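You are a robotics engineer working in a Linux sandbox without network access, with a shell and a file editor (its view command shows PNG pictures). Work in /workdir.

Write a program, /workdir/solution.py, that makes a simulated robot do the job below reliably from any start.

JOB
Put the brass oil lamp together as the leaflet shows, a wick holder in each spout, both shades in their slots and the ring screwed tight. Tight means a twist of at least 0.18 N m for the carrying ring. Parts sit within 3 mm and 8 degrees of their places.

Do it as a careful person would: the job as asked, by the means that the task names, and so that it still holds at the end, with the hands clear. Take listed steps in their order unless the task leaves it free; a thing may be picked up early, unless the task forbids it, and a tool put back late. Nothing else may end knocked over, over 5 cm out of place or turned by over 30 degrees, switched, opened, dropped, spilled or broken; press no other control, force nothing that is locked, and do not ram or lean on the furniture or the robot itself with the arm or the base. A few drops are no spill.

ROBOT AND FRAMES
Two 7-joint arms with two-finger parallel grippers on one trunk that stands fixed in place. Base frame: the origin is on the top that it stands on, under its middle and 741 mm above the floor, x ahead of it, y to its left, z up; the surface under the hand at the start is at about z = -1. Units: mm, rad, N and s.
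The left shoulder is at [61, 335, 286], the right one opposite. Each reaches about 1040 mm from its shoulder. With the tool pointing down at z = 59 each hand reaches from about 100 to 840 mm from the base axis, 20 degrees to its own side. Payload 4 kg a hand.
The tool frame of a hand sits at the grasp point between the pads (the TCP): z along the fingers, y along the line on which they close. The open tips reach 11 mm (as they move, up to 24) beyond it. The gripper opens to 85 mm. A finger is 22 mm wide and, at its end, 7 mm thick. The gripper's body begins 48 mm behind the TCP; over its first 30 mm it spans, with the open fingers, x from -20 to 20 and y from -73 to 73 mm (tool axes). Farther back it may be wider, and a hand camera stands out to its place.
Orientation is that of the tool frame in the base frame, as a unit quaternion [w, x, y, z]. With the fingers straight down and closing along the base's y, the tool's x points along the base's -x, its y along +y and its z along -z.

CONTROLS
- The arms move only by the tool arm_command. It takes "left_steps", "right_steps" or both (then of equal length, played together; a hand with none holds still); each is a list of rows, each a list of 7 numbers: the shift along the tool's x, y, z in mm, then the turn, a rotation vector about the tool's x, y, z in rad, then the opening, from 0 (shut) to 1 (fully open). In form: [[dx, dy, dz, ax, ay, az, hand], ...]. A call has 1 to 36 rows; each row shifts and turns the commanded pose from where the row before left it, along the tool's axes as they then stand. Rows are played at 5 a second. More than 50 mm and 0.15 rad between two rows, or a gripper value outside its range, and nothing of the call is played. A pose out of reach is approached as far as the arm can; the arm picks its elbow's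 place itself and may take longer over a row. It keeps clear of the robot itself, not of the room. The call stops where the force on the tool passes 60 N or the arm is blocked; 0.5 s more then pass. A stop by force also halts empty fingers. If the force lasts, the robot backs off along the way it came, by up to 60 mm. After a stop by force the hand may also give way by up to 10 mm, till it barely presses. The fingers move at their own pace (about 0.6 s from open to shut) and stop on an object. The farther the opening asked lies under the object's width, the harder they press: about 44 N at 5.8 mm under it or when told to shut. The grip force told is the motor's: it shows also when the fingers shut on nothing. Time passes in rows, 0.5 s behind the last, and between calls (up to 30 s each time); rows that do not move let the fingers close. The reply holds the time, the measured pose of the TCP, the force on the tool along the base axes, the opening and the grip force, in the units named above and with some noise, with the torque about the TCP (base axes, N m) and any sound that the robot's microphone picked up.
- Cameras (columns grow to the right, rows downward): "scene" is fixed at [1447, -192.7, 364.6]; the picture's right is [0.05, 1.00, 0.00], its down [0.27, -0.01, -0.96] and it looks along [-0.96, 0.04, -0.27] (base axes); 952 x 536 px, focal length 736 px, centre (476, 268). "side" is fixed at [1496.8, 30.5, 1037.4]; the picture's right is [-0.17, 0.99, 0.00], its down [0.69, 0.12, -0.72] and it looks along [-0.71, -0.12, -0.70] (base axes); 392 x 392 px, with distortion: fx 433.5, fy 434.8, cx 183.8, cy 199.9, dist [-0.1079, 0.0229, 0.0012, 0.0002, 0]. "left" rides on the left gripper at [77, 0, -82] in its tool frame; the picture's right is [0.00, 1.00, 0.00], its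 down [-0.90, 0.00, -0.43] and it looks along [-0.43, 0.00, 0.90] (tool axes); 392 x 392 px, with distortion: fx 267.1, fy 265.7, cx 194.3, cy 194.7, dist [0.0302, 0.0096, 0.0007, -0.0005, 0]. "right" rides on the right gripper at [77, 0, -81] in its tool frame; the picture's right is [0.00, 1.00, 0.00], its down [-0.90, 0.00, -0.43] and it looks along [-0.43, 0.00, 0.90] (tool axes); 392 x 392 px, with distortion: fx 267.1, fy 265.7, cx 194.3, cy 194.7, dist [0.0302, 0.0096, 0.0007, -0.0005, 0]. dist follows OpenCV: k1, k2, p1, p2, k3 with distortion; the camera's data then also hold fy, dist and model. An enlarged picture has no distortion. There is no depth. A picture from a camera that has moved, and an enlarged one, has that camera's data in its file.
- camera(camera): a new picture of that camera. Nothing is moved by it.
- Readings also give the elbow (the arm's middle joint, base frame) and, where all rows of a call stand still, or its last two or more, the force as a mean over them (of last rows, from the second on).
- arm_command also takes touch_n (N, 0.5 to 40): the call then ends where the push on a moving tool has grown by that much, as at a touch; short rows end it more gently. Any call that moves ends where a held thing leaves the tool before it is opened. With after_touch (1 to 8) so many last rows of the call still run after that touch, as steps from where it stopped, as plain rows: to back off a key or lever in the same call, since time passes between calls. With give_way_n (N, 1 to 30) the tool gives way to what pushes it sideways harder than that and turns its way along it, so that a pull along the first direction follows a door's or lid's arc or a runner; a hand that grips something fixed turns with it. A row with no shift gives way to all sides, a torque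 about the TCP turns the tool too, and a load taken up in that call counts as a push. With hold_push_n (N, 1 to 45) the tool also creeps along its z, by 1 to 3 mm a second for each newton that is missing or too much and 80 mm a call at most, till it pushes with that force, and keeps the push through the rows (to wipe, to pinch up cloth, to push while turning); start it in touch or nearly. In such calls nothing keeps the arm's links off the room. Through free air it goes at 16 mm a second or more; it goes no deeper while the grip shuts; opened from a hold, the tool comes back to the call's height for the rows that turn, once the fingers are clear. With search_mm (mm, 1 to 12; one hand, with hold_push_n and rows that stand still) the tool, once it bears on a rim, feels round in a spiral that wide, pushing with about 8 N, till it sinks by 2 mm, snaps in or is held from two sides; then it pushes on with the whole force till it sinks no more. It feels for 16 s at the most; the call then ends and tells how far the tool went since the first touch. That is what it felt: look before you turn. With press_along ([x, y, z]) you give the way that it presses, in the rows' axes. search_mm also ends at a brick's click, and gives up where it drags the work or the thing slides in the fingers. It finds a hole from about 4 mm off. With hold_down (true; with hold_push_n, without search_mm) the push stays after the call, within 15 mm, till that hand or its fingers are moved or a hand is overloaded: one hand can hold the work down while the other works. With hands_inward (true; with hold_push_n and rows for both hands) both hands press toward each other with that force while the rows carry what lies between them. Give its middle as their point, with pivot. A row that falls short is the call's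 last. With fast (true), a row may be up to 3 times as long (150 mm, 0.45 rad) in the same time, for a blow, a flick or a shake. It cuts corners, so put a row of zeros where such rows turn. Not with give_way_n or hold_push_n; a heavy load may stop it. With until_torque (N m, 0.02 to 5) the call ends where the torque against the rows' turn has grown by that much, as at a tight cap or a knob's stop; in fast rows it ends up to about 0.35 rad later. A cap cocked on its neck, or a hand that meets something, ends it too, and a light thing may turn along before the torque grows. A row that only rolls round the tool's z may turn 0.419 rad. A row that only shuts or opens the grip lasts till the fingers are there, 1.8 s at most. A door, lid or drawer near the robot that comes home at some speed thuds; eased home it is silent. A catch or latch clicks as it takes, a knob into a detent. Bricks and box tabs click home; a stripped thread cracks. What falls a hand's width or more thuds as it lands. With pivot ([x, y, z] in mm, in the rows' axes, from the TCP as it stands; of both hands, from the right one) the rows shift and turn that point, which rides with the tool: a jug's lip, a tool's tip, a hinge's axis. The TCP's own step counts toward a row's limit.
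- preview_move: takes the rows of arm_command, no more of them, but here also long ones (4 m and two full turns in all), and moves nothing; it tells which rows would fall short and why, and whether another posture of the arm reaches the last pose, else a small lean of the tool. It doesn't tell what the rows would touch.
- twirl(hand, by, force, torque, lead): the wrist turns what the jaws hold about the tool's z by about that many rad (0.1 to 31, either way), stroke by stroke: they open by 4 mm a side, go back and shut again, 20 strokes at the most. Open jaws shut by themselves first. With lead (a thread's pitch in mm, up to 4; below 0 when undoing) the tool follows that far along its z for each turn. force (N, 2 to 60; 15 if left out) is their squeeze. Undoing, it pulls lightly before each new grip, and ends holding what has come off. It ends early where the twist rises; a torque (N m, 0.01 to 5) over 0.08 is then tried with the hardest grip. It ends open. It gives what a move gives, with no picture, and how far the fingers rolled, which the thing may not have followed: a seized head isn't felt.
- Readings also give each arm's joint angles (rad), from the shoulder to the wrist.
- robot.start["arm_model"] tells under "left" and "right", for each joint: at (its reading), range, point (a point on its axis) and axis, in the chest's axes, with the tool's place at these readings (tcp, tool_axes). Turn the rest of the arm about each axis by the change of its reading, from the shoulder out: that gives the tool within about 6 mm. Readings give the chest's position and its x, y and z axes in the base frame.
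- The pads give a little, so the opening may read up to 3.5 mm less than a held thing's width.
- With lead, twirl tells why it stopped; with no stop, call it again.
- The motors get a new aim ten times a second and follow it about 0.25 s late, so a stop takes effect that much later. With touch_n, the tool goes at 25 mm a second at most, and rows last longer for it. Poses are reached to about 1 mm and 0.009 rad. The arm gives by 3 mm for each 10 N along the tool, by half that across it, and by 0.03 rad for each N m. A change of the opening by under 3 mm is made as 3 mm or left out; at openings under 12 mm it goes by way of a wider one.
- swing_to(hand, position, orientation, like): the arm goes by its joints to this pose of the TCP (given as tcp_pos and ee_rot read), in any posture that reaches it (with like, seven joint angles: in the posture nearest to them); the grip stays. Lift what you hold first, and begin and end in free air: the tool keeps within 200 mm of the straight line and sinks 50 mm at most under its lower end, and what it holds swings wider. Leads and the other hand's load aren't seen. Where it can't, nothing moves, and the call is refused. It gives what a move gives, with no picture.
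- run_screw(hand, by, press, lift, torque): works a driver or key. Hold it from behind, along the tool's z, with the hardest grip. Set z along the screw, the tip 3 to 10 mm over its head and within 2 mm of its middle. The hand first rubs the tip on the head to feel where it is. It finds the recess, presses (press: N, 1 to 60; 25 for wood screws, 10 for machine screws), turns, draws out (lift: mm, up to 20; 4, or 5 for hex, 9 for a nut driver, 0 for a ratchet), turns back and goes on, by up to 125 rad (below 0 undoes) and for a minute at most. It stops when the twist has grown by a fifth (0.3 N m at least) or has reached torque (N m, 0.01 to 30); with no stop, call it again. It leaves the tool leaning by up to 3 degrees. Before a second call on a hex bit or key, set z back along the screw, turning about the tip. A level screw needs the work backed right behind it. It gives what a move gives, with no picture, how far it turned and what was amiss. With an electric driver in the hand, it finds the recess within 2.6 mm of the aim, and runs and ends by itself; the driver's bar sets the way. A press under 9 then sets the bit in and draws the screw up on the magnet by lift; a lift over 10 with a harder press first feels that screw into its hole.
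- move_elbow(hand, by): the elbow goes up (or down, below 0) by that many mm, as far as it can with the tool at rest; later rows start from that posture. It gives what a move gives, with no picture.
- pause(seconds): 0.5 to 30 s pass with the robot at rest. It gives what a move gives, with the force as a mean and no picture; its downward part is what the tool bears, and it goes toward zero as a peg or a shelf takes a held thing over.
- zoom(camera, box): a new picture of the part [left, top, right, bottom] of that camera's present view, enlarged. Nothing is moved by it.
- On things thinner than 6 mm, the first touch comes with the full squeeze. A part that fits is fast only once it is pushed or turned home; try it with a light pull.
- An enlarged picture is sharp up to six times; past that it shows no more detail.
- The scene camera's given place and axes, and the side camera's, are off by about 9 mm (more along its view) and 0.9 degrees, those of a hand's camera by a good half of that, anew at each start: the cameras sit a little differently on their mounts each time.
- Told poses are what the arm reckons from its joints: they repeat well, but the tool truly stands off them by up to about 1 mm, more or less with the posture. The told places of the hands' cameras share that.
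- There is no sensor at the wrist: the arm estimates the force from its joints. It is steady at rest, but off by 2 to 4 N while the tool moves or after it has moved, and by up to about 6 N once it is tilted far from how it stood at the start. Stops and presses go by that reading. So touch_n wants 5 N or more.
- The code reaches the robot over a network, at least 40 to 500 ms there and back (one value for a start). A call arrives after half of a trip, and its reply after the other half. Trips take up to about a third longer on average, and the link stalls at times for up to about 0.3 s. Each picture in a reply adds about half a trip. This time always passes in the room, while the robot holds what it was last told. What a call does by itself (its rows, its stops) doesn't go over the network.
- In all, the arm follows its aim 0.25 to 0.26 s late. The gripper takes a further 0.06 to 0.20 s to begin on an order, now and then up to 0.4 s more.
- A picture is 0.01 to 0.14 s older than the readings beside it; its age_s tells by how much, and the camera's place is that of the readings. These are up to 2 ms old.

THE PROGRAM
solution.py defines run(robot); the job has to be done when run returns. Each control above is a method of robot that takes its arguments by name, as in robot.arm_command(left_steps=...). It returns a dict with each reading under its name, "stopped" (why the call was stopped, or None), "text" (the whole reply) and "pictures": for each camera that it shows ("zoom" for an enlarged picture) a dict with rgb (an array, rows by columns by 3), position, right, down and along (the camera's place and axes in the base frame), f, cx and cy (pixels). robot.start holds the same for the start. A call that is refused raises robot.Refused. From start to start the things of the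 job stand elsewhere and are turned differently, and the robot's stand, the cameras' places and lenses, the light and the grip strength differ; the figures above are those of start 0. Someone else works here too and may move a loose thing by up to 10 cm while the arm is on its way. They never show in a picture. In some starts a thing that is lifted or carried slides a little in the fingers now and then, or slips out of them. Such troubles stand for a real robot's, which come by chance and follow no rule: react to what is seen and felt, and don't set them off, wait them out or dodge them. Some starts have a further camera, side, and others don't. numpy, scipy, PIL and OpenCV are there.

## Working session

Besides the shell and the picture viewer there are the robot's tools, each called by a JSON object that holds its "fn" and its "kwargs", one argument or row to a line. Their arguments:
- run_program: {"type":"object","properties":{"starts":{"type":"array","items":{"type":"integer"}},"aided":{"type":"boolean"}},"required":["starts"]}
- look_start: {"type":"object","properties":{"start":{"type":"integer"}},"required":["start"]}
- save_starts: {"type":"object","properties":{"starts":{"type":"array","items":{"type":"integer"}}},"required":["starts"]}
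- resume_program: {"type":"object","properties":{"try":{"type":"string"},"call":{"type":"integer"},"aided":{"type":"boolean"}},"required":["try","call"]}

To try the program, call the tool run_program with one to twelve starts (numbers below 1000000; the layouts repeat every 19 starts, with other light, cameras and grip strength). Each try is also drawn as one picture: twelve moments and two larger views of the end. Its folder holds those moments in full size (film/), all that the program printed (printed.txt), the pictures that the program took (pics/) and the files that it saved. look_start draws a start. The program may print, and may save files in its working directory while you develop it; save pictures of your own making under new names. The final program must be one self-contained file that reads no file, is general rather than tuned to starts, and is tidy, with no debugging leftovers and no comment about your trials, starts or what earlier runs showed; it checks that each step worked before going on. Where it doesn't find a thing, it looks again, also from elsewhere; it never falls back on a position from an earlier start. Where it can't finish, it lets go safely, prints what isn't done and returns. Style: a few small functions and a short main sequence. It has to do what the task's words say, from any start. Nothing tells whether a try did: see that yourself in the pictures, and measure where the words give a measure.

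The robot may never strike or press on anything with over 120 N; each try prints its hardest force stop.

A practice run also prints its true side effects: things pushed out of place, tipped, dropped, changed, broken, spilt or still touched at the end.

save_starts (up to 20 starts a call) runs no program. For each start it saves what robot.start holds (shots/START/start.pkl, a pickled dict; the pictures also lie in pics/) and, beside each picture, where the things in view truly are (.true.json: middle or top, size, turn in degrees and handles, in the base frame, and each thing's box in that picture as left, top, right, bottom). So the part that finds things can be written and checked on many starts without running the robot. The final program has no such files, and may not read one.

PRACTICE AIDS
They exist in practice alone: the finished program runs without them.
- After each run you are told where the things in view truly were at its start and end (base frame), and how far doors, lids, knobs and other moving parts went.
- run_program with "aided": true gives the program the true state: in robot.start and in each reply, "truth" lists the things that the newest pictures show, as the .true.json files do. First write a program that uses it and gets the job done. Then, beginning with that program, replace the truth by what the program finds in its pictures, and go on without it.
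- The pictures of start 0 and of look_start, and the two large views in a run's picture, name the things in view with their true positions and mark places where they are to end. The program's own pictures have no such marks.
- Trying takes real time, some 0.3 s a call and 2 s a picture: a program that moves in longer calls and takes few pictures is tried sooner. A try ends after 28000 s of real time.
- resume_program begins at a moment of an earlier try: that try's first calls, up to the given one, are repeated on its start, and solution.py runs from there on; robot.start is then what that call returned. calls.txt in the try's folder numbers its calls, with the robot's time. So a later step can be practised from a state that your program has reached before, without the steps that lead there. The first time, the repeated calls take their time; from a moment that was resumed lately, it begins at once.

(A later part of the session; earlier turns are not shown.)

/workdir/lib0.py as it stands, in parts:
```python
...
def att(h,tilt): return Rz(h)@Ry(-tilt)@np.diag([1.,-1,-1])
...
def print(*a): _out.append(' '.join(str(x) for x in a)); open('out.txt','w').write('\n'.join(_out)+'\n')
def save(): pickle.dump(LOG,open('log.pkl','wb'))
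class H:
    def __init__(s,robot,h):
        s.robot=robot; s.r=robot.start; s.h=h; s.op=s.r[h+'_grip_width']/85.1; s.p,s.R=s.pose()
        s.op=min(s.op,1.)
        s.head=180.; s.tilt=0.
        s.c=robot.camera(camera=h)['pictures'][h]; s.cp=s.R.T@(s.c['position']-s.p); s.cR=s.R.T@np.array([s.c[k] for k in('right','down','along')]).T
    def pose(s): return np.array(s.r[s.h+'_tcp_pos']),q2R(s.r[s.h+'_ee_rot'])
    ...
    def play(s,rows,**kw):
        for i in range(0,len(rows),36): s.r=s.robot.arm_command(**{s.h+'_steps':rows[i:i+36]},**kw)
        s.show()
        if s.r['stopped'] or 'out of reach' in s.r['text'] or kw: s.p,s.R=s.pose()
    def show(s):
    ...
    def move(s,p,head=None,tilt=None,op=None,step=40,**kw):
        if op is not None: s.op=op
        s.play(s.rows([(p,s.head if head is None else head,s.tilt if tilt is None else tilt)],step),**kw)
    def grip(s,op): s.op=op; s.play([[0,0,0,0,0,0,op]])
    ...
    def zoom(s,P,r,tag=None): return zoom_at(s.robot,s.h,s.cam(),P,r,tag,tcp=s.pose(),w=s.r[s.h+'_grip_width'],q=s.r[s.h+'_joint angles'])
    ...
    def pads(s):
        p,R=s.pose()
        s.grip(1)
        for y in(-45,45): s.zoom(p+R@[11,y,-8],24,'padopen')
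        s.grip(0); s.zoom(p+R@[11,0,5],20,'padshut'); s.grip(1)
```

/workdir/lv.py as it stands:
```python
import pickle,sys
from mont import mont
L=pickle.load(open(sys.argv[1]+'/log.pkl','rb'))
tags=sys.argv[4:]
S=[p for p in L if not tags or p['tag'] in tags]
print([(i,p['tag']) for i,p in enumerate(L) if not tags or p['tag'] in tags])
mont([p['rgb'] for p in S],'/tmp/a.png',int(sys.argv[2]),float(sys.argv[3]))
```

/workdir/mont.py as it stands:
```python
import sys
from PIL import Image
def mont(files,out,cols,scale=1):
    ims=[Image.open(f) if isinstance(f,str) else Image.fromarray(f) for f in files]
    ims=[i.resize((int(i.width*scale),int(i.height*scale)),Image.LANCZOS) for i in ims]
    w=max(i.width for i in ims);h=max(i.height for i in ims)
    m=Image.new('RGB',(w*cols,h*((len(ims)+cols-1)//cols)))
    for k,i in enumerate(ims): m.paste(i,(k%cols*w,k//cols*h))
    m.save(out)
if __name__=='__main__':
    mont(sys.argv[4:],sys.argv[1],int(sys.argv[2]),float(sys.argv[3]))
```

```bash
cd /workdir; R=runs/005_start0; sed -n 5,39p $R/out.txt | sed 's/ t .*//'; grep -c reach $R/out.txt; python3 lv.py $R 6 .8 font fonthole arm armhole vase wick cover ring spool shade ball
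```

```text
right [ 550.3 -250.   300. ] 20 30 err [ 0.  -0.3 -0.6] [-0.02  0.09  0.04]
right [ 550.6 -250.   300. ] 20 30 err [-0.4 -0.2 -0.3] [ 0.   -0.02  0.04]
right [ 550.9 -250.   300. ] 20 30 err [-0.8 -0.2 -0.4] [-0.02  0.09  0.04]
right [ 551.2 -250.   300. ] 20 30 err [ 0.  -0.3 -0.2] [-0.02  0.09  0.04]
right [ 551.5 -250.   300. ] 20 30 err [-0.4 -0.3 -0.2] [-0.02  0.09  0.04]
right [ 551.2 -250.   300. ] 20 30 err [-0.1 -0.3 -0.2] [-0.02  0.09  0.04]
right [ 550.9 -250.   300. ] 20 30 err [ 0.2 -0.3 -0.2] [-0.02  0.09  0.04]
right [ 550.6 -250.   300. ] 20 30 err [-0.5 -0.2 -0.4] [-0.02  0.09  0.04]
right [ 550.6 -249.7  300. ] 20 30 err [-0.4 -0.5 -0.3] [-0.02  0.09  0.04]
right [ 550.6 -249.4  300. ] 20 30 err [-0.4 -0.8 -0.3] [-0.02  0.09  0.04]
right [ 550.6 -249.1  300. ] 20 30 err [-0.3 -0.  -0.4] [ 0.   -0.02  0.04]
right [ 550.6 -248.8  300. ] 20 30 err [-0.3 -0.4 -0.5] [-0.02  0.12  0.02]
right [ 550.6 -248.5  300. ] 20 30 err [-0.3 -0.7 -0.4] [-0.02  0.12  0.02]
right [ 550.6 -248.8  300. ] 20 30 err [-0.3 -0.4 -0.4] [-0.02  0.12  0.02]
right [ 550.6 -249.1  300. ] 20 30 err [-0.3 -0.1 -0.4] [-0.02  0.12  0.02]
right [ 550.6 -249.4  300. ] 20 30 err [-0.3  0.2 -0.4] [-0.02  0.12  0.02]
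right [ 550.6 -249.4  300.3] 20 30 err [-0.3  0.2 -0.8] [-0.02  0.12  0.02]
right [ 550.6 -249.4  300.6] 20 30 err [-0.3  0.2  0.2] [ 0.   -0.02  0.04]
right [ 550.6 -249.4  300.9] 20 30 err [-0.4  0.2 -0.3] [-0.02  0.09  0.04]
right [ 550.6 -249.4  301.2] 20 30 err [-0.6  0.2  0.5] [ 0.   -0.02  0.04]
right [ 550.6 -249.4  301.5] 20 30 err [-0.7  0.2 -0. ] [-0.02  0.12  0.02]
right [ 550.6 -249.4  301.2] 20 30 err [-0.7  0.3  0.3] [-0.02  0.12  0.02]
right [ 550.6 -249.4  300.9] 20 30 err [-0.7  0.2  0.6] [ 0.   -0.02  0.04]
right [ 550.6 -249.4  300.6] 20 30 err [-0.7  0.3 -0.4] [-0.02  0.09  0.04]
right [ 550.6 -249.4  300.6] 20.2 30 err [-0.6  0.2 -0.2] [-0.02  0.09 -0.16]
right [ 550.6 -249.4  300.6] 20.4 30 err [-0.5  0.3 -0.1] [-0.   -0.05  0.12]
right [ 550.6 -249.4  300.6] 20.599999999999998 30 err [-0.6  0.2 -0.3] [-0.03  0.09 -0.09]
right [ 550.6 -249.4  300.6] 20.799999999999997 30 err [-0.6  0.2 -0.2] [-0.01 -0.02 -0.3 ]
right [ 550.6 -249.4  300.6] 20.999999999999996 30 err [-0.4  0.1 -0.2] [-0.01 -0.05 -0.02]
right [ 550.6 -249.4  300.6] 20.999999999999996 30.2 err [-0.5  0.2 -0.3] [-0.08  0.13 -0.02]
right [ 550.6 -249.4  300.6] 20.999999999999996 30.4 err [-0.8  0.2 -0.5] [-0.19 -0.05 -0.04]
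right [ 550.6 -249.4  300.6] 20.999999999999996 30.599999999999998 err [ 0.5 -0.5 -0.3] [ 0.12  0.06 -0.05]
right [ 550.6 -249.4  300.6] 20.999999999999996 30.799999999999997 err [ 0.4 -0.  -0.3] [0.12 0.26 0.09]
right [ 550.6 -249.4  300.6] 20.999999999999996 30.999999999999996 err [ 0.5 -0.  -0.2] [ 0.14 -0.02  0.09]
right [ 656.8  -363.92  132.7 ] 0 25 err [-0.8   0.42  0.8 ] [0.34 0.04 0.07]
3Traceback (most recent call last):
  File "/workdir/lv.py", line 3, in <module>
    L=pickle.load(open(sys.argv[1]+'/log.pkl','rb'))
                  ~~~~^^^^^^^^^^^^^^^^^^^^^^^^^^^^^
FileNotFoundError: [Errno 2] No such file or directory: 'runs/005_start0/log.pkl'
```

View /tmp/a.png

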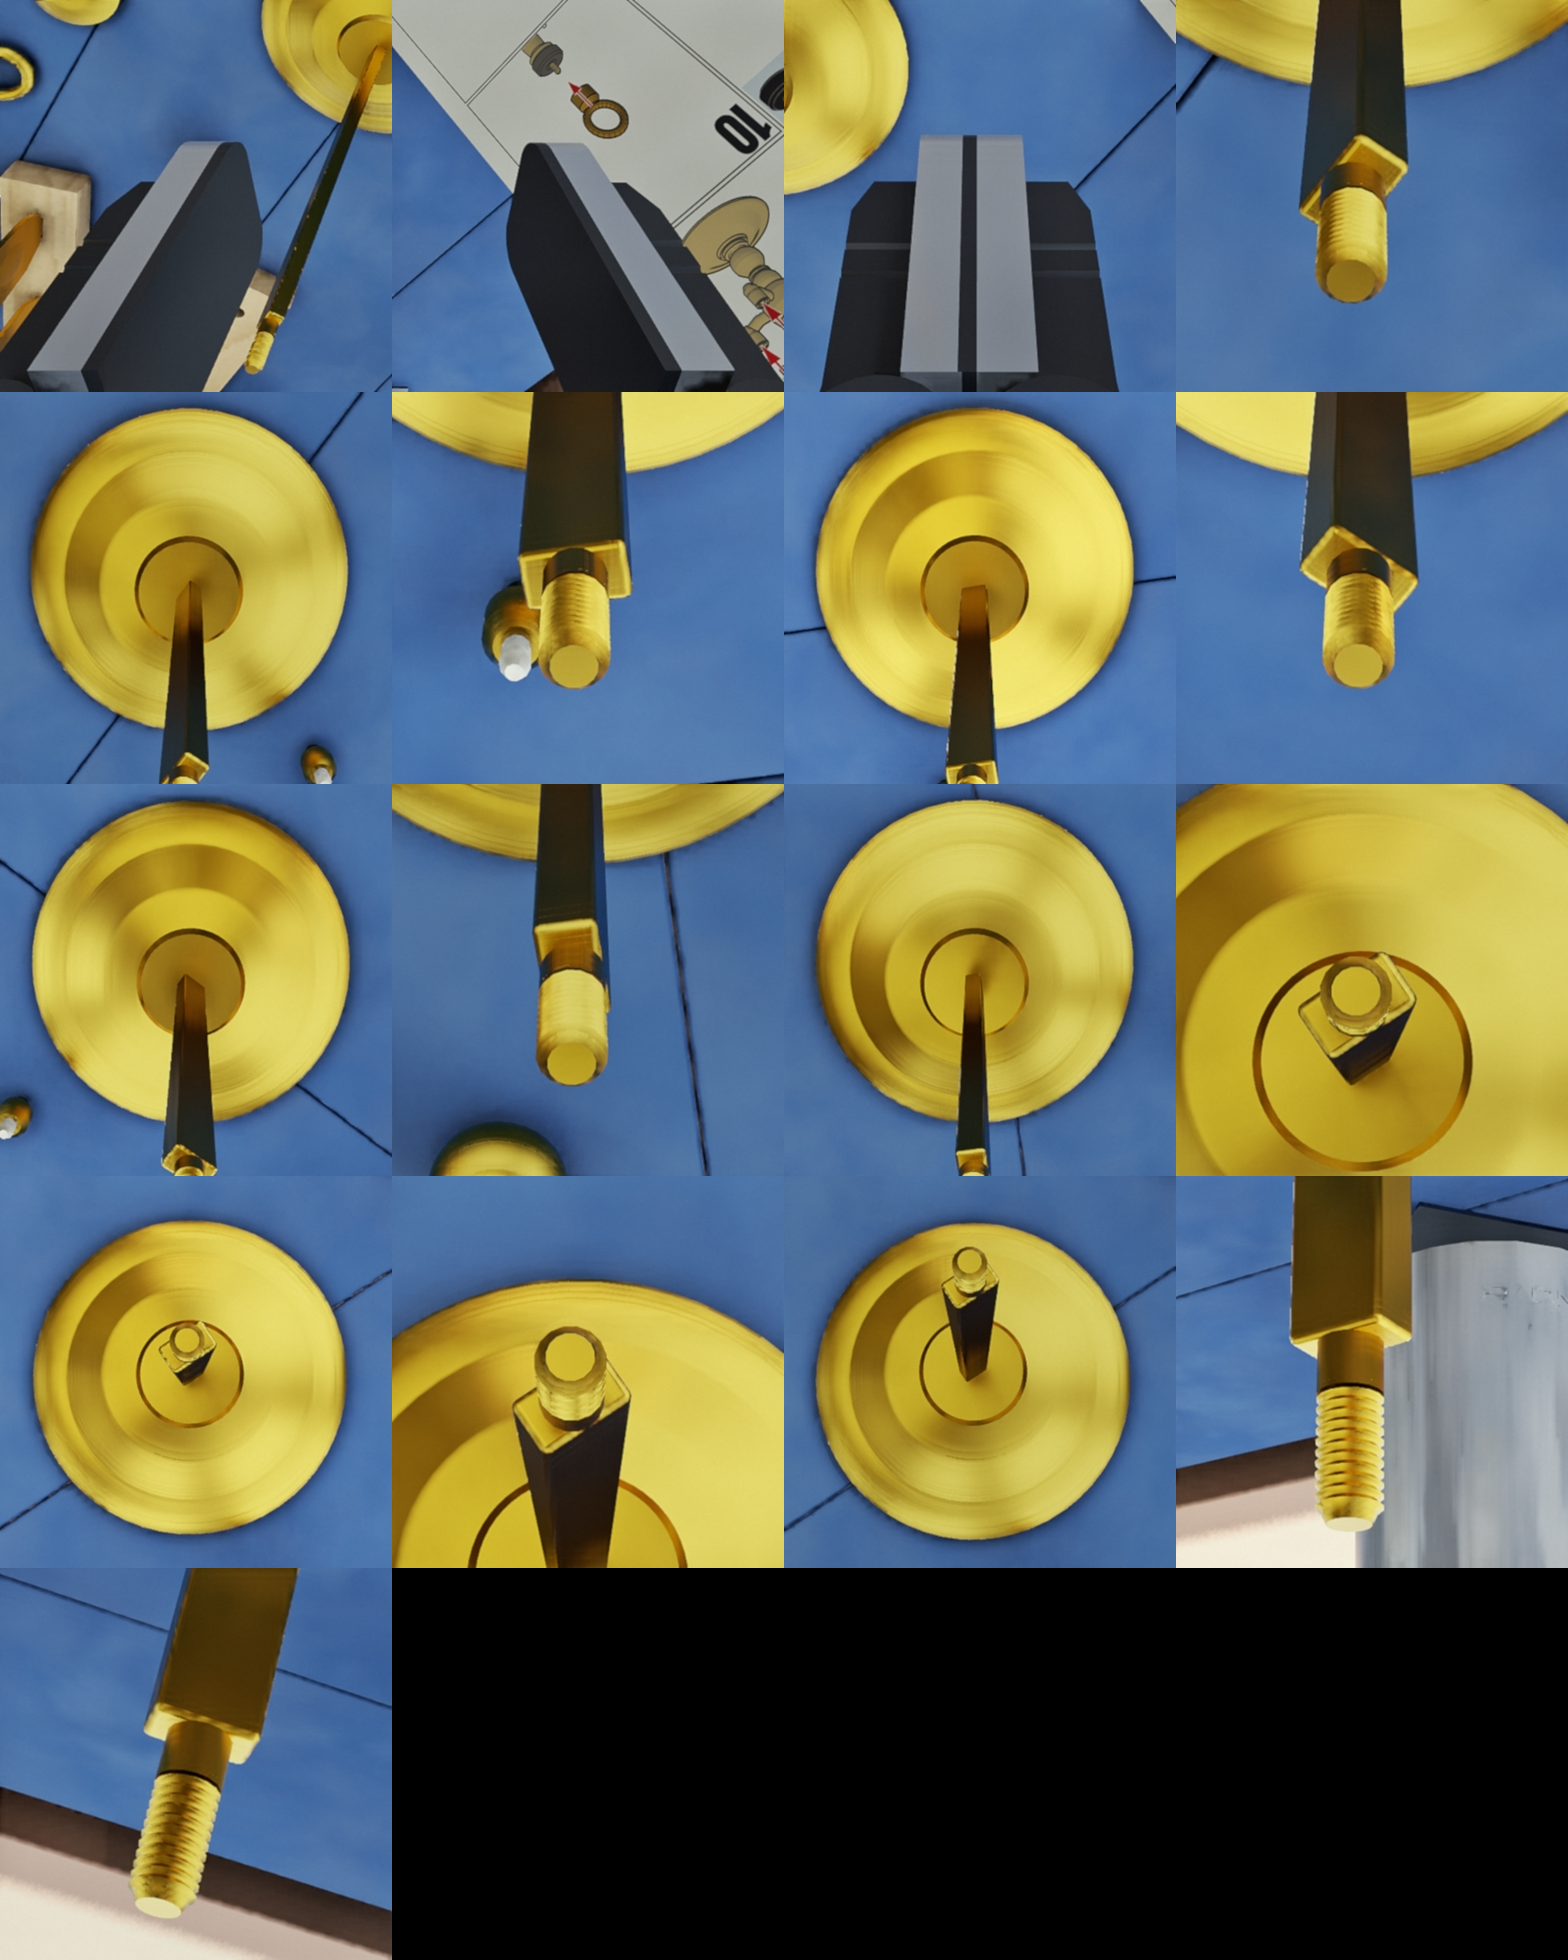

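```bash
cd /workdir; R=runs/005_start0; grep reach $R/out.txt | cut -c1-330; f=($R/pics/*zoom.png); echo ${#f[@]}; echo ${f[@]##*/}; python3 mont.py /tmp/a.png 6 .8 ${f[@]:15}; cat $R/pics/003_zoom.json; head -c 600 $R/calls.txt
```

```text
left [350. 400. 350.] 0 0 err [  52.8 -157.2  -31.6] [-0.52  0.   99.41] t 13.6 F [3.0, -0.4, -0.9] w 85.1 0.0 [-0.49  1.11 -2.19  1.68  0.98  2.05  3.06] 477.0 ['left hand out of reach, approached as far as the arm can: row 11 (row 11: joint 6, 7 at its end (1 is at the shoulder); short by 9.0 mm and 0.087 rad)']
right [ 500. -280.  330.] 180.0 0.0 err [0.1 0.1 0.3] [-0.   -0.11 -0.11] t 18.0 F [-1.1, 1.9, -0.6] w 85.1 0.0 [-0.16  0.35 -0.4   1.39  0.13  1.43  2.91] 682.0 ['right hand out of reach, approached as far as the arm can: row 1']
right [458.92 126.35 128.18] 90 -20 err [  0.38 -25.05   3.12] [11.73  0.01  0.08] t 99.7 F [-2.3, -0.1, -0.1] w 85.1 0.0 [0.9  0.89 0.07 1.05 0.04 1.31 0.71] 550.1 ['right hand out of reach, approached as far as the arm can: row 5 (row 5: the arm would meet the other arm; short by 9.0 mm and 0.07 rad)']
32
003_zoom.png 004_zoom.png 005_zoom.png 006_zoom.png 007_zoom.png 008_zoom.png 009_zoom.png 010_zoom.png 011_zoom.png 013_zoom.png 014_zoom.png 015_zoom.png 016_zoom.png 017_zoom.png 018_zoom.png 068_zoom.png 069_zoom.png 071_zoom.png 072_zoom.png 075_zoom.png 076_zoom.png 078_zoom.png 079_zoom.png 082_zoom.png 084_zoom.png 086_zoom.png 089_zoom.png 093_zoom.png 095_zoom.png 098_zoom.png 100_zoom.png 103_zoom.png
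{"position": [1447.0, -192.7, 364.6], "right": [0.0457, 0.999, 0.0], "down": [0.267, -0.0122, -0.9636], "along": [-0.9626, 0.044, -0.2673], "f": 2280.0, "cx": 497.1, "cy": 325.4, "age_s": 0.031}1 0.2 s camera
2 0.7 s camera
3 1.2 s zoom
4 1.6 s zoom
5 2.2 s zoom
6 2.7 s zoom
7 3.1 s zoom
8 3.6 s zoom
9 4.2 s zoom
10 4.6 s zoom
11 5.2 s zoom
12 5.7 s zoom
13 6.1 s zoom
14 6.6 s zoom
15 7.2 s zoom
16 7.8 s zoom
17 8.2 s zoom
18 10.1 s move_elbow
19 13.6 s arm_command
20 14.9 s arm_command
21 18.0 s move_elbow
22 23.1 s arm_command
23 24.2 s arm_command
24 25.2 s arm_command
25 26.2 s arm_command
26 27.2 s arm_command
27 28.3 s arm_command
28 29.3 s arm_command
29 30.3 s arm_command
30 31.4 s arm_command
31 32.4 s arm_command
32 33.5 s arm_command
33 34.6 s arm_command
34 35.7 s arm_com
```

View /tmp/a.png

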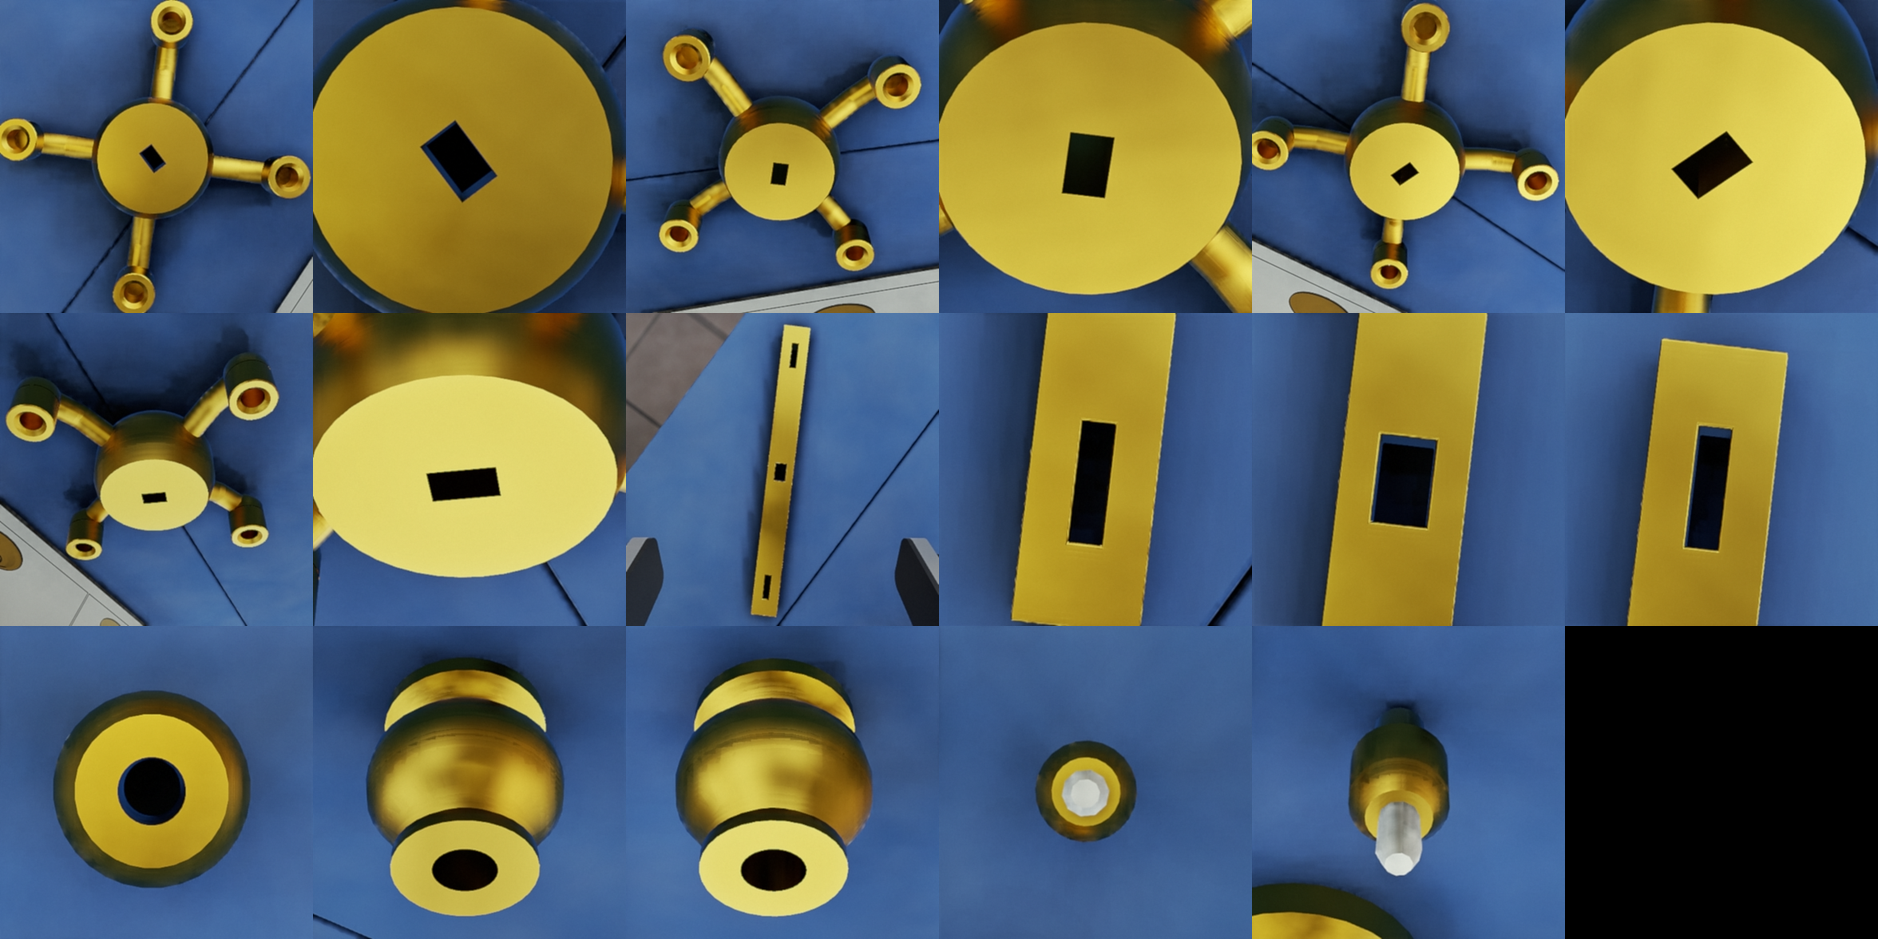

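```bash
cd /workdir; ls . runs; cat > geo.py <<'E'
import json,cv2,numpy as np
from PIL import Image
def load(f):
    c=json.load(open(f.replace('.png','.json'))); c={k:(np.array(v) if isinstance(v,list) else v) for k,v in c.items()}
    c['rgb']=np.array(Image.open(f).convert('RGB')); return c
def proj(c,P):
    d=np.asarray(P,float)-c['position']; z=d@c['along']
    return np.stack([c['cx']+c['f']*(d@c['right'])/z,c['cy']+c.get('fy',c['f'])*(d@c['down'])/z],-1)
def rect(c,o,u,v,ur,vr,s=10,grid=5):
    U,V=np.meshgrid(np.arange(ur[0],ur[1],1/s),np.arange(vr[1],vr[0],-1/s))
    p=proj(c,np.array(o)+U[...,None]*np.array(u)+V[...,None]*np.array(v)).astype(np.float32)-.5
    im=cv2.remap(c['rgb'],p[...,0],p[...,1],cv2.INTER_CUBIC)
    g=im.copy()
    for x in range(int(np.ceil(ur[0]/grid))*grid,ur[1],grid):
        X=int(round((x-ur[0])*s)); cv2.line(g,(X,0),(X,9999),(255,0,0) if x%10==0 else (255,255,255),1)
        if x%10==0: cv2.putText(im,str(x),(X+1,10),0,.35,(255,255,255));cv2.putText(g,str(x),(X+1,10),0,.35,(255,255,255))
    for y in range(int(np.ceil(vr[0]/grid))*grid,vr[1],grid):
        Y=int(round((vr[1]-y)*s)); cv2.line(g,(0,Y),(9999,Y),(255,0,0) if y%10==0 else (255,255,255),1)
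        if y%10==0: cv2.putText(im,str(y),(0,Y-1),0,.35,(255,255,255));cv2.putText(g,str(y),(0,Y-1),0,.35,(255,255,255))
    return cv2.addWeighted(im,.65,g,.35,0)
E
python3 - <<'E'
s=open('lib0.py').read()
s=s.replace("or kw: s.p,s.R=s.pose()","""or kw:
            s.p,s.R=s.pose()
            s.head+=(np.degrees(np.arctan2(s.R[0,1],-s.R[1,1]))-s.head+180)%360-180; s.tilt=np.degrees(np.arctan2(s.R[2,0],-s.R[2,2]))""")
open('lib0.py','w').write(s)
E
cat lib0.py - > solution.py <<'E'
def run(robot):
  try:
    a=H(robot,'right'); l=H(robot,'left')
    l.r=robot.move_elbow(hand='left',by=200)
    l.move([450,330,350],0,0)
    a.move([500,-280,330])
    a.r=robot.move_elbow(hand='right',by=200); a.show()
    a.move([550,-250,300],20,0)
    a.pads(); l.pads()
    # left camera looks level along -y at (600,-50,330)
    Q=np.array([600,-120,330.])
    R=att(-90,64.5+51)
    def show(n,P,zt,op,head,r,heads=(90,),tilt=0,off=None):
        P=np.array(P,float); R=att(head,tilt); T=P-R[:,2]*zt
        a.move([*T[:2],290],head,tilt,op=op); a.move(T+[0,0,30]); a.move(T,step=10); a.grip(0); a.move([*T[:2],290])
        o=R.T@(np.zeros(3) if off is None else np.array(off))+[0,0,zt]
        for h,t in heads:
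            a.move(Q-att(h,t)@o,h,t)
            l.zoom(Q,r,n)
        a.zoom(Q,r,'in '+n)
        a.move([*T[:2],290],head,tilt); a.move(T+[0,0,30]); a.move(T+[0,0,.5],step=10); a.grip(op); a.move([*T[:2],290])
    R=att(-90,95)
    l.move(Q+[0,260,0]-R@l.cp,-90,95)
    show('vase',[583,-25,23],19,.75,30,32,((0,0),(90,45)))
    show('font',[690,-364,21],17,.9,37,70,((0,0),(90,45)))
    show('arm',[816,-222,6],17,.5,-7,25,((0,20),(90,65)),tilt=20)
    show('wick',[459,63,20],20,.4,50,24,((0,0),(90,45)))
    show('cover',[440,6,4],17,.85,45,32,((0,0),(90,45)))
    show('ring',[388,69,7],15,.75,56,40,((90,0),(90,80),(-90,0),(0,0)))
    show('ball',[317,-40,9],19,.65,45,25,((0,0),(90,45)))
    show('spool',[300,143,37],19,.6,60,30,((0,0),(90,45)),off=[0,0,-18])
    show('shade',[279,65,55],20,.3,-16,45,((0,0),(90,0)),off=[0,0,-17])
    show('collar',[82,-39,5],18,.6,60,25,((0,0),(90,45)))
  finally: save()
E
```

```text
.:
lib0.py
lv.py
mont.py
pics
runs
shots
solution.py
start0
tr.py

runs:
002_start6
003_start0
004_start0
005_start0
```

{"fn": "run_program", "kwargs": {
  "starts": [0],
  "aided": true
}}

```text
start 0: the program ran to its end; ended at 341 s after 174 calls; force stops 0; side effects: lamp vase on the floor; picture: runs/006_start0/film.png
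truly, at the start (base frame, mm): lamp foot middle [407.0, -155.0, 104.0], turned 144.0 degrees; vase turning middle [583.0, -25.0, 20.0], turned 152.0 degrees; ball turning middle [317.0, -40.0, 9.0], turned -113.0 degrees; oil font middle [690.0, -364.0, 17.0], turned -143.0 degrees; wick holder middle [161.0, -184.0, 17.0], turned -129.0 degrees; wick holder middle [537.0, -231.0, 17.0], turned -129.0 degrees; wick holder middle [459.0, 63.0, 17.0], turned -48.0 degrees; wick holder middle [330.0, -213.0, 17.0], turned 72.0 degrees; font cover middle [440.0, 6.0, 6.0], turned -46.0 degrees; shade arm middle [816.0, -222.0, 5.0], turned -7.0 degrees; lamp shade middle [279.0, 65.0, 38.0], turned 164.0 degrees; lamp shade middle [210.0, 85.0, 38.0], turned 164.0 degrees; spool turning middle [300.0, 143.0, 19.0], turned -132.0 degrees; wooden collar middle [82.0, -39.0, 5.0], turned 155.0 degrees; carrying ring middle [388.0, 69.0, 7.0], turned -34.0 degrees; oil lamp leaflet middle [563.0, -509.0, 132.0], turned 147.0 degrees
truly, at the end (base frame, mm): lamp foot middle [407.0, -155.0, 104.0], turned 144.0 degrees; vase turning middle [2130.0, 951.0, -721.0], turned 156.0 degrees; ball turning middle [317.0, -40.0, 9.0], turned -113.0 degrees; oil font middle [691.0, -365.0, 17.0], turned -143.0 degrees; wick holder middle [161.0, -184.0, 17.0], turned -129.0 degrees; wick holder middle [537.0, -231.0, 17.0], turned -129.0 degrees; wick holder middle [459.0, 63.0, 17.0], turned -48.0 degrees; wick holder middle [330.0, -213.0, 17.0], turned 72.0 degrees; font cover middle [440.0, 6.0, 6.0], turned -46.0 degrees; shade arm middle [818.0, -221.0, 5.0], turned 1.0 degrees; lamp shade middle [279.0, 65.0, 38.0], turned 164.0 degrees; lamp shade middle [210.0, 84.0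, 38.0], turned 164.0 degrees; spool turning middle [300.0, 142.0, 19.0], turned -132.0 degrees; wooden collar middle [82.0, -39.0, 5.0], turned 155.0 degrees; carrying ring middle [387.0, 69.0, 7.0], turned -35.0 degrees; wick board middle [159.0, -7.0, 7.0], turned 143.0 degrees
```

```bash
cd /workdir; R=runs/006_start0; sed -e 's/ err.*\] t / t /' -e 's/\[[-0-9. ]*\] [0-9.]* \[/[/2' $R/out.txt | sed -n '11,200p' | awk '{print}' | python3 -c "
import sys,re
for l in sys.stdin:
    m=re.match(r'(\w+) (\[.*?\]) (\S+) (\S+) t (\S+) F (\[.*?\]) w (\S+) (\S+).*?(\[[^\[]*\])$',l.strip())
    if m and (float(m[8])>5 or len(m[9])>2 or float(m[5])<60): print(m[2].replace(' ',''),m[4][:5],m[5],m[6],m[7],m[8],m[9][:200])
"; python3 lv.py $R 7 .72 vase 'in vase' font 'in font' arm 'in arm' wick 'in wick' cover 'in cover' ring 'in ring' ball 'in ball' spool 'in spool' shade 'in shade' collar 'in collar'
```

```text
[598.6652.7259.24] 95 29.7 [2.0, 0.3, -1.1] 85.1 0.1 ['left hand out of reach, approached as far as the arm can: row 1 (row 1: joint 6, 7 at its end (1 is at the shoulder); short by 8.0 mm and 0.122 rad)']
[583.-25.290.] 0 31.7 [-1.2, -1.3, -0.7] 63.8 0.1 []
[583.-25.72.] 0 33.8 [-2.1, 1.1, 0.0] 63.8 0.0 []
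[583.-25.42.] 0 35.2 [-2.9, -0.8, -0.3] 63.8 0.0 []
[583.-25.42.] 0 37.2 [-3.4, 0.4, -0.2] 39.1 43.3 []
[583.-25.290.] 0 39.4 [-0.1, 1.6, -2.2] 39.1 43.2 []
[600.-120.349.] 0 41.1 [-1.5, 3.2, -0.5] 39.1 43.3 []
[600.-133.44343.44] 45 45.3 [2.1, 1.8, -2.4] 39.1 43.4 []
[583.-25.290.] 0 49.0 [-1.7, 0.5, -0.5] 0.0 25.3 ['heard: thud', 'stopped in row 10 (right hand): the held thing left the tool; the commanded pose is now the measured one']
[583.-25.72.] 3.522 51.0 [-1.1, 1.8, -1.2] 0.0 35.6 ['heard: thud, thud, thud, thud']
[583.-25.42.5] 3.522 52.5 [-0.8, 1.8, 1.7] 0.0 35.2 []
[583.-25.42.5] 3.522 54.2 [-0.1, 2.0, 0.8] 63.5 0.1 []
[583.-25.290.] 3.522 57.2 [-1.4, 2.7, -0.8] 63.5 0.1 []
[690.-364.38.] 0 67.6 [-3.0, 1.1, 0.7] 54.7 44.0 []
[690.-364.290.] 0 70.0 [-2.5, 0.6, -4.5] 54.7 43.6 []
[600.-120.347.] 0 73.1 [-2.5, 3.3, -6.4] 54.7 43.9 []
[600.-132.02342.02] 45 77.8 [3.3, 0.9, -4.5] 54.7 43.0 []
[690.-364.290.] 0 81.5 [-1.4, 2.8, -3.4] 54.7 44.5 []
[690.-364.68.] 0 84.3 [-2.0, 0.7, -2.7] 54.7 43.5 []
[690.-364.38.5] 0 85.7 [-1.4, 2.0, -3.0] 54.7 43.7 []
[810.23-221.2921.97] 20 98.8 [-3.1, -0.3, 7.0] 16.0 44.2 []
[810.23-221.29290.] 20 101.9 [-2.3, 1.4, -0.4] 16.0 43.5 []
[594.19-120.345.97] 20 104.2 [0.9, 0.0, -2.1] 16.0 43.6 []
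[600.-135.41337.18] 65 108.5 [4.0, 2.6, -3.0] 16.0 43.6 []
[810.23-221.29290.] 20 113.2 [-0.8, 1.8, -1.9] 16.0 43.5 []
[810.23-221.2951.97] 20 115.4 [-0.8, 0.7, 0.2] 0.0 33.5 ['heard: thud', 'stopped in row 6 (right hand): the held thing left the tool; the commanded pose is now the measured one']
[810.23-221.2922.47] 20.07 117.3 [-8.1, -0.4, 17.4] 0.0 34.3 []
[459.63.40.] 0 130.0 [-2.7, -0.8, 0.0] 14.8 43.9 []
[459.63.290.] 0 133.0 [-0.6, 0.1, -0.8] 14.8 43.3 []
[600.-120.350.] 0 135.3 [-3.3, 1.1, 0.1] 14.8 43.9 []
[600.-134.14344.14] 45 139.3 [3.2, 0.9, -1.0] 14.8 43.7 []
[459.63.290.] 0 143.0 [-0.6, 0.9, -1.1] 14.8 43.8 []
[459.63.70.] 0 145.8 [-0.9, 0.5, -0.8] 14.8 43.6 []
[459.63.40.5] 0 147.2 [-1.1, 0.8, 0.6] 14.8 44.0 []
[440.6.21.] 0 158.8 [-1.3, 0.7, 1.0] 48.6 43.3 []
[440.6.290.] 0 161.2 [0.3, 3.0, -0.2] 48.6 44.0 []
[600.-120.347.] 0 163.2 [-2.1, 1.6, -1.3] 48.6 43.9 []
[600.-132.02342.02] 45 167.2 [2.9, 2.1, -1.3] 48.6 43.6 []
[440.6.290.] 0 170.9 [-0.7, 0.9, -0.3] 48.6 44.4 []
[440.6.51.] 0 173.0 [-3.1, 2.2, -0.2] 48.6 44.2 []
[440.6.21.5] 0 174.4 [-0.6, 1.0, 2.1] 48.6 44.2 []
[388.69.22.] 0 186.7 [-2.0, 0.5, 2.2] 38.8 43.1 []
[388.69.290.] 0 189.7 [-1.1, 1.9, -1.2] 38.8 43.5 []
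[600.-120.345.] 0 192.1 [-1.8, 1.9, -0.2] 38.8 43.4 []
[600.-134.77332.6] 80 195.5 [5.6, 2.9, -2.4] 38.8 43.2 []
[600.-120.345.] 0 203.3 [-4.0, -1.3, 1.0] 38.8 43.7 []
[600.-120.345.] 0 207.0 [-2.3, 0.6, 0.4] 38.8 43.5 []
[388.69.290.] 0 210.7 [0.6, 1.0, 0.6] 38.8 43.1 []
[388.69.52.] 0 213.4 [-2.6, 2.1, -0.5] 38.8 43.3 []
[388.69.22.5] 0 214.9 [-0.5, 1.6, 0.8] 38.8 43.8 []
[317.-40.28.] 0 226.7 [-1.9, -0.3, 2.0] 31.9 44.1 []
[317.-40.290.] 0 229.1 [0.1, 1.5, -4.7] 31.9 43.5 []
[600.-120.349.] 0 231.5 [-1.5, 1.0, -2.5] 31.9 44.1 []
[600.-133.44343.44] 45 236.2 [2.3, 4.7, -0.9] 31.9 44.2 []
[317.-40.290.] 0 240.7 [1.6, -0.6, -2.3] 31.9 43.7 []
[317.-40.58.] 0 242.9 [-0.2, 1.5, 0.1] 31.9 44.2 []
[317.-40.28.5] 0 244.3 [-0.9, 2.0, 0.4] 31.9 44.2 []
[300.143.56.] 0 256.7 [-1.6, -0.1, 1.0] 27.4 43.9 []
[300.143.290.] 0 259.5 [-2.2, -0.8, -2.1] 27.4 44.3 []
[600.-120.367.] 0 263.2 [-1.4, -0.9, -0.8] 27.4 43.8 []
[600.-146.16356.16] 45 267.1 [4.1, 1.1, -1.0] 27.4 44.1 []
[300.143.290.] 0 272.0 [-0.8, 1.8, -1.7] 27.4 43.6 []
[300.143.86.] 0 274.8 [-0.1, -0.3, -0.9] 27.4 43.7 []
[300.143.56.5] 0 276.2 [-1.0, 2.4, 1.4] 27.4 43.8 []
[279.65.75.] 0 288.9 [-2.7, 0.1, -0.2] 2.7 38.6 []
[279.65.290.] 0 291.7 [0.5, 1.2, -0.6] 2.7 38.4 []
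[600.-120.367.] 0 295.3 [-1.0, 0.4, -1.2] 2.7 38.6 []
[600.-120.367.] 0 299.0 [-2.7, 1.2, -0.9] 2.7 38.7 []
[279.65.290.] 0 304.5 [-0.7, -0.4, -1.0] 2.7 38.5 []
[279.65.105.] 0 306.5 [-3.6, -0.8, 0.9] 2.7 38.1 []
[279.65.75.5] 0 308.0 [-0.7, 0.0, 0.2] 2.7 38.8 []
[82.-39.53.] 0 316.5 [-1.0, 1.4, 1.4] 50.9 0.1 ["right hand out of reach, approached as far as the arm can: row 6 (row 6: the arm would meet the robot's body; short by 12.0 mm and 0.0 rad)"]
[82.-39.23.] -0.05 317.6 [-1.1, -0.3, 0.4] 50.9 0.0 ["right hand out of reach, approached as far as the arm can: row 1 (row 1: the arm would meet the robot's body; short by 8.0 mm and 0.0 rad)"]
[81.-40.164.] 0.156 319.2 [-1.2, -0.3, 0.4] 0.0 35.0 []
[82.-39.290.] 0.156 321.2 [-0.6, 0.9, -0.7] 0.0 35.5 []
[600.-120.348.] 0 325.1 [-3.3, 0.2, -0.9] 0.0 35.6 []
[600.-132.73342.73] 45 329.2 [2.7, 1.6, 0.2] 0.0 35.3 []
[82.-39.290.] 0 334.1 [-0.6, 0.4, -1.0] 0.0 35.9 []
[82.-39.53.] 0 336.1 [-3.0, 1.5, 2.1] 0.0 35.6 []
[82.-39.23.5] 0 337.6 [-2.7, -0.7, -0.9] 0.0 35.4 ["right hand out of reach, approached as far as the arm can: row 3 (row 3: the arm would meet the robot's body; short by 10.0 mm and 0.0 rad)"]
[(6, 'vase'), (7, 'vase'), (8, 'in vase'), (9, 'font'), (10, 'font'), (11, 'in font'), (12, 'arm'), (13, 'arm'), (14, 'in arm'), (15, 'wick'), (16, 'wick'), (17, 'in wick'), (18, 'cover'), (19, 'cover'), (20, 'in cover'), (21, 'ring'), (22, 'ring'), (23, 'ring'), (24, 'ring'), (25, 'in ring'), (26, 'ball'), (27, 'ball'), (28, 'in ball'), (29, 'spool'), (30, 'spool'), (31, 'in spool'), (32, 'shade'), (33, 'shade'), (34, 'in shade'), (35, 'collar'), (36, 'collar'), (37, 'in collar')]
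```

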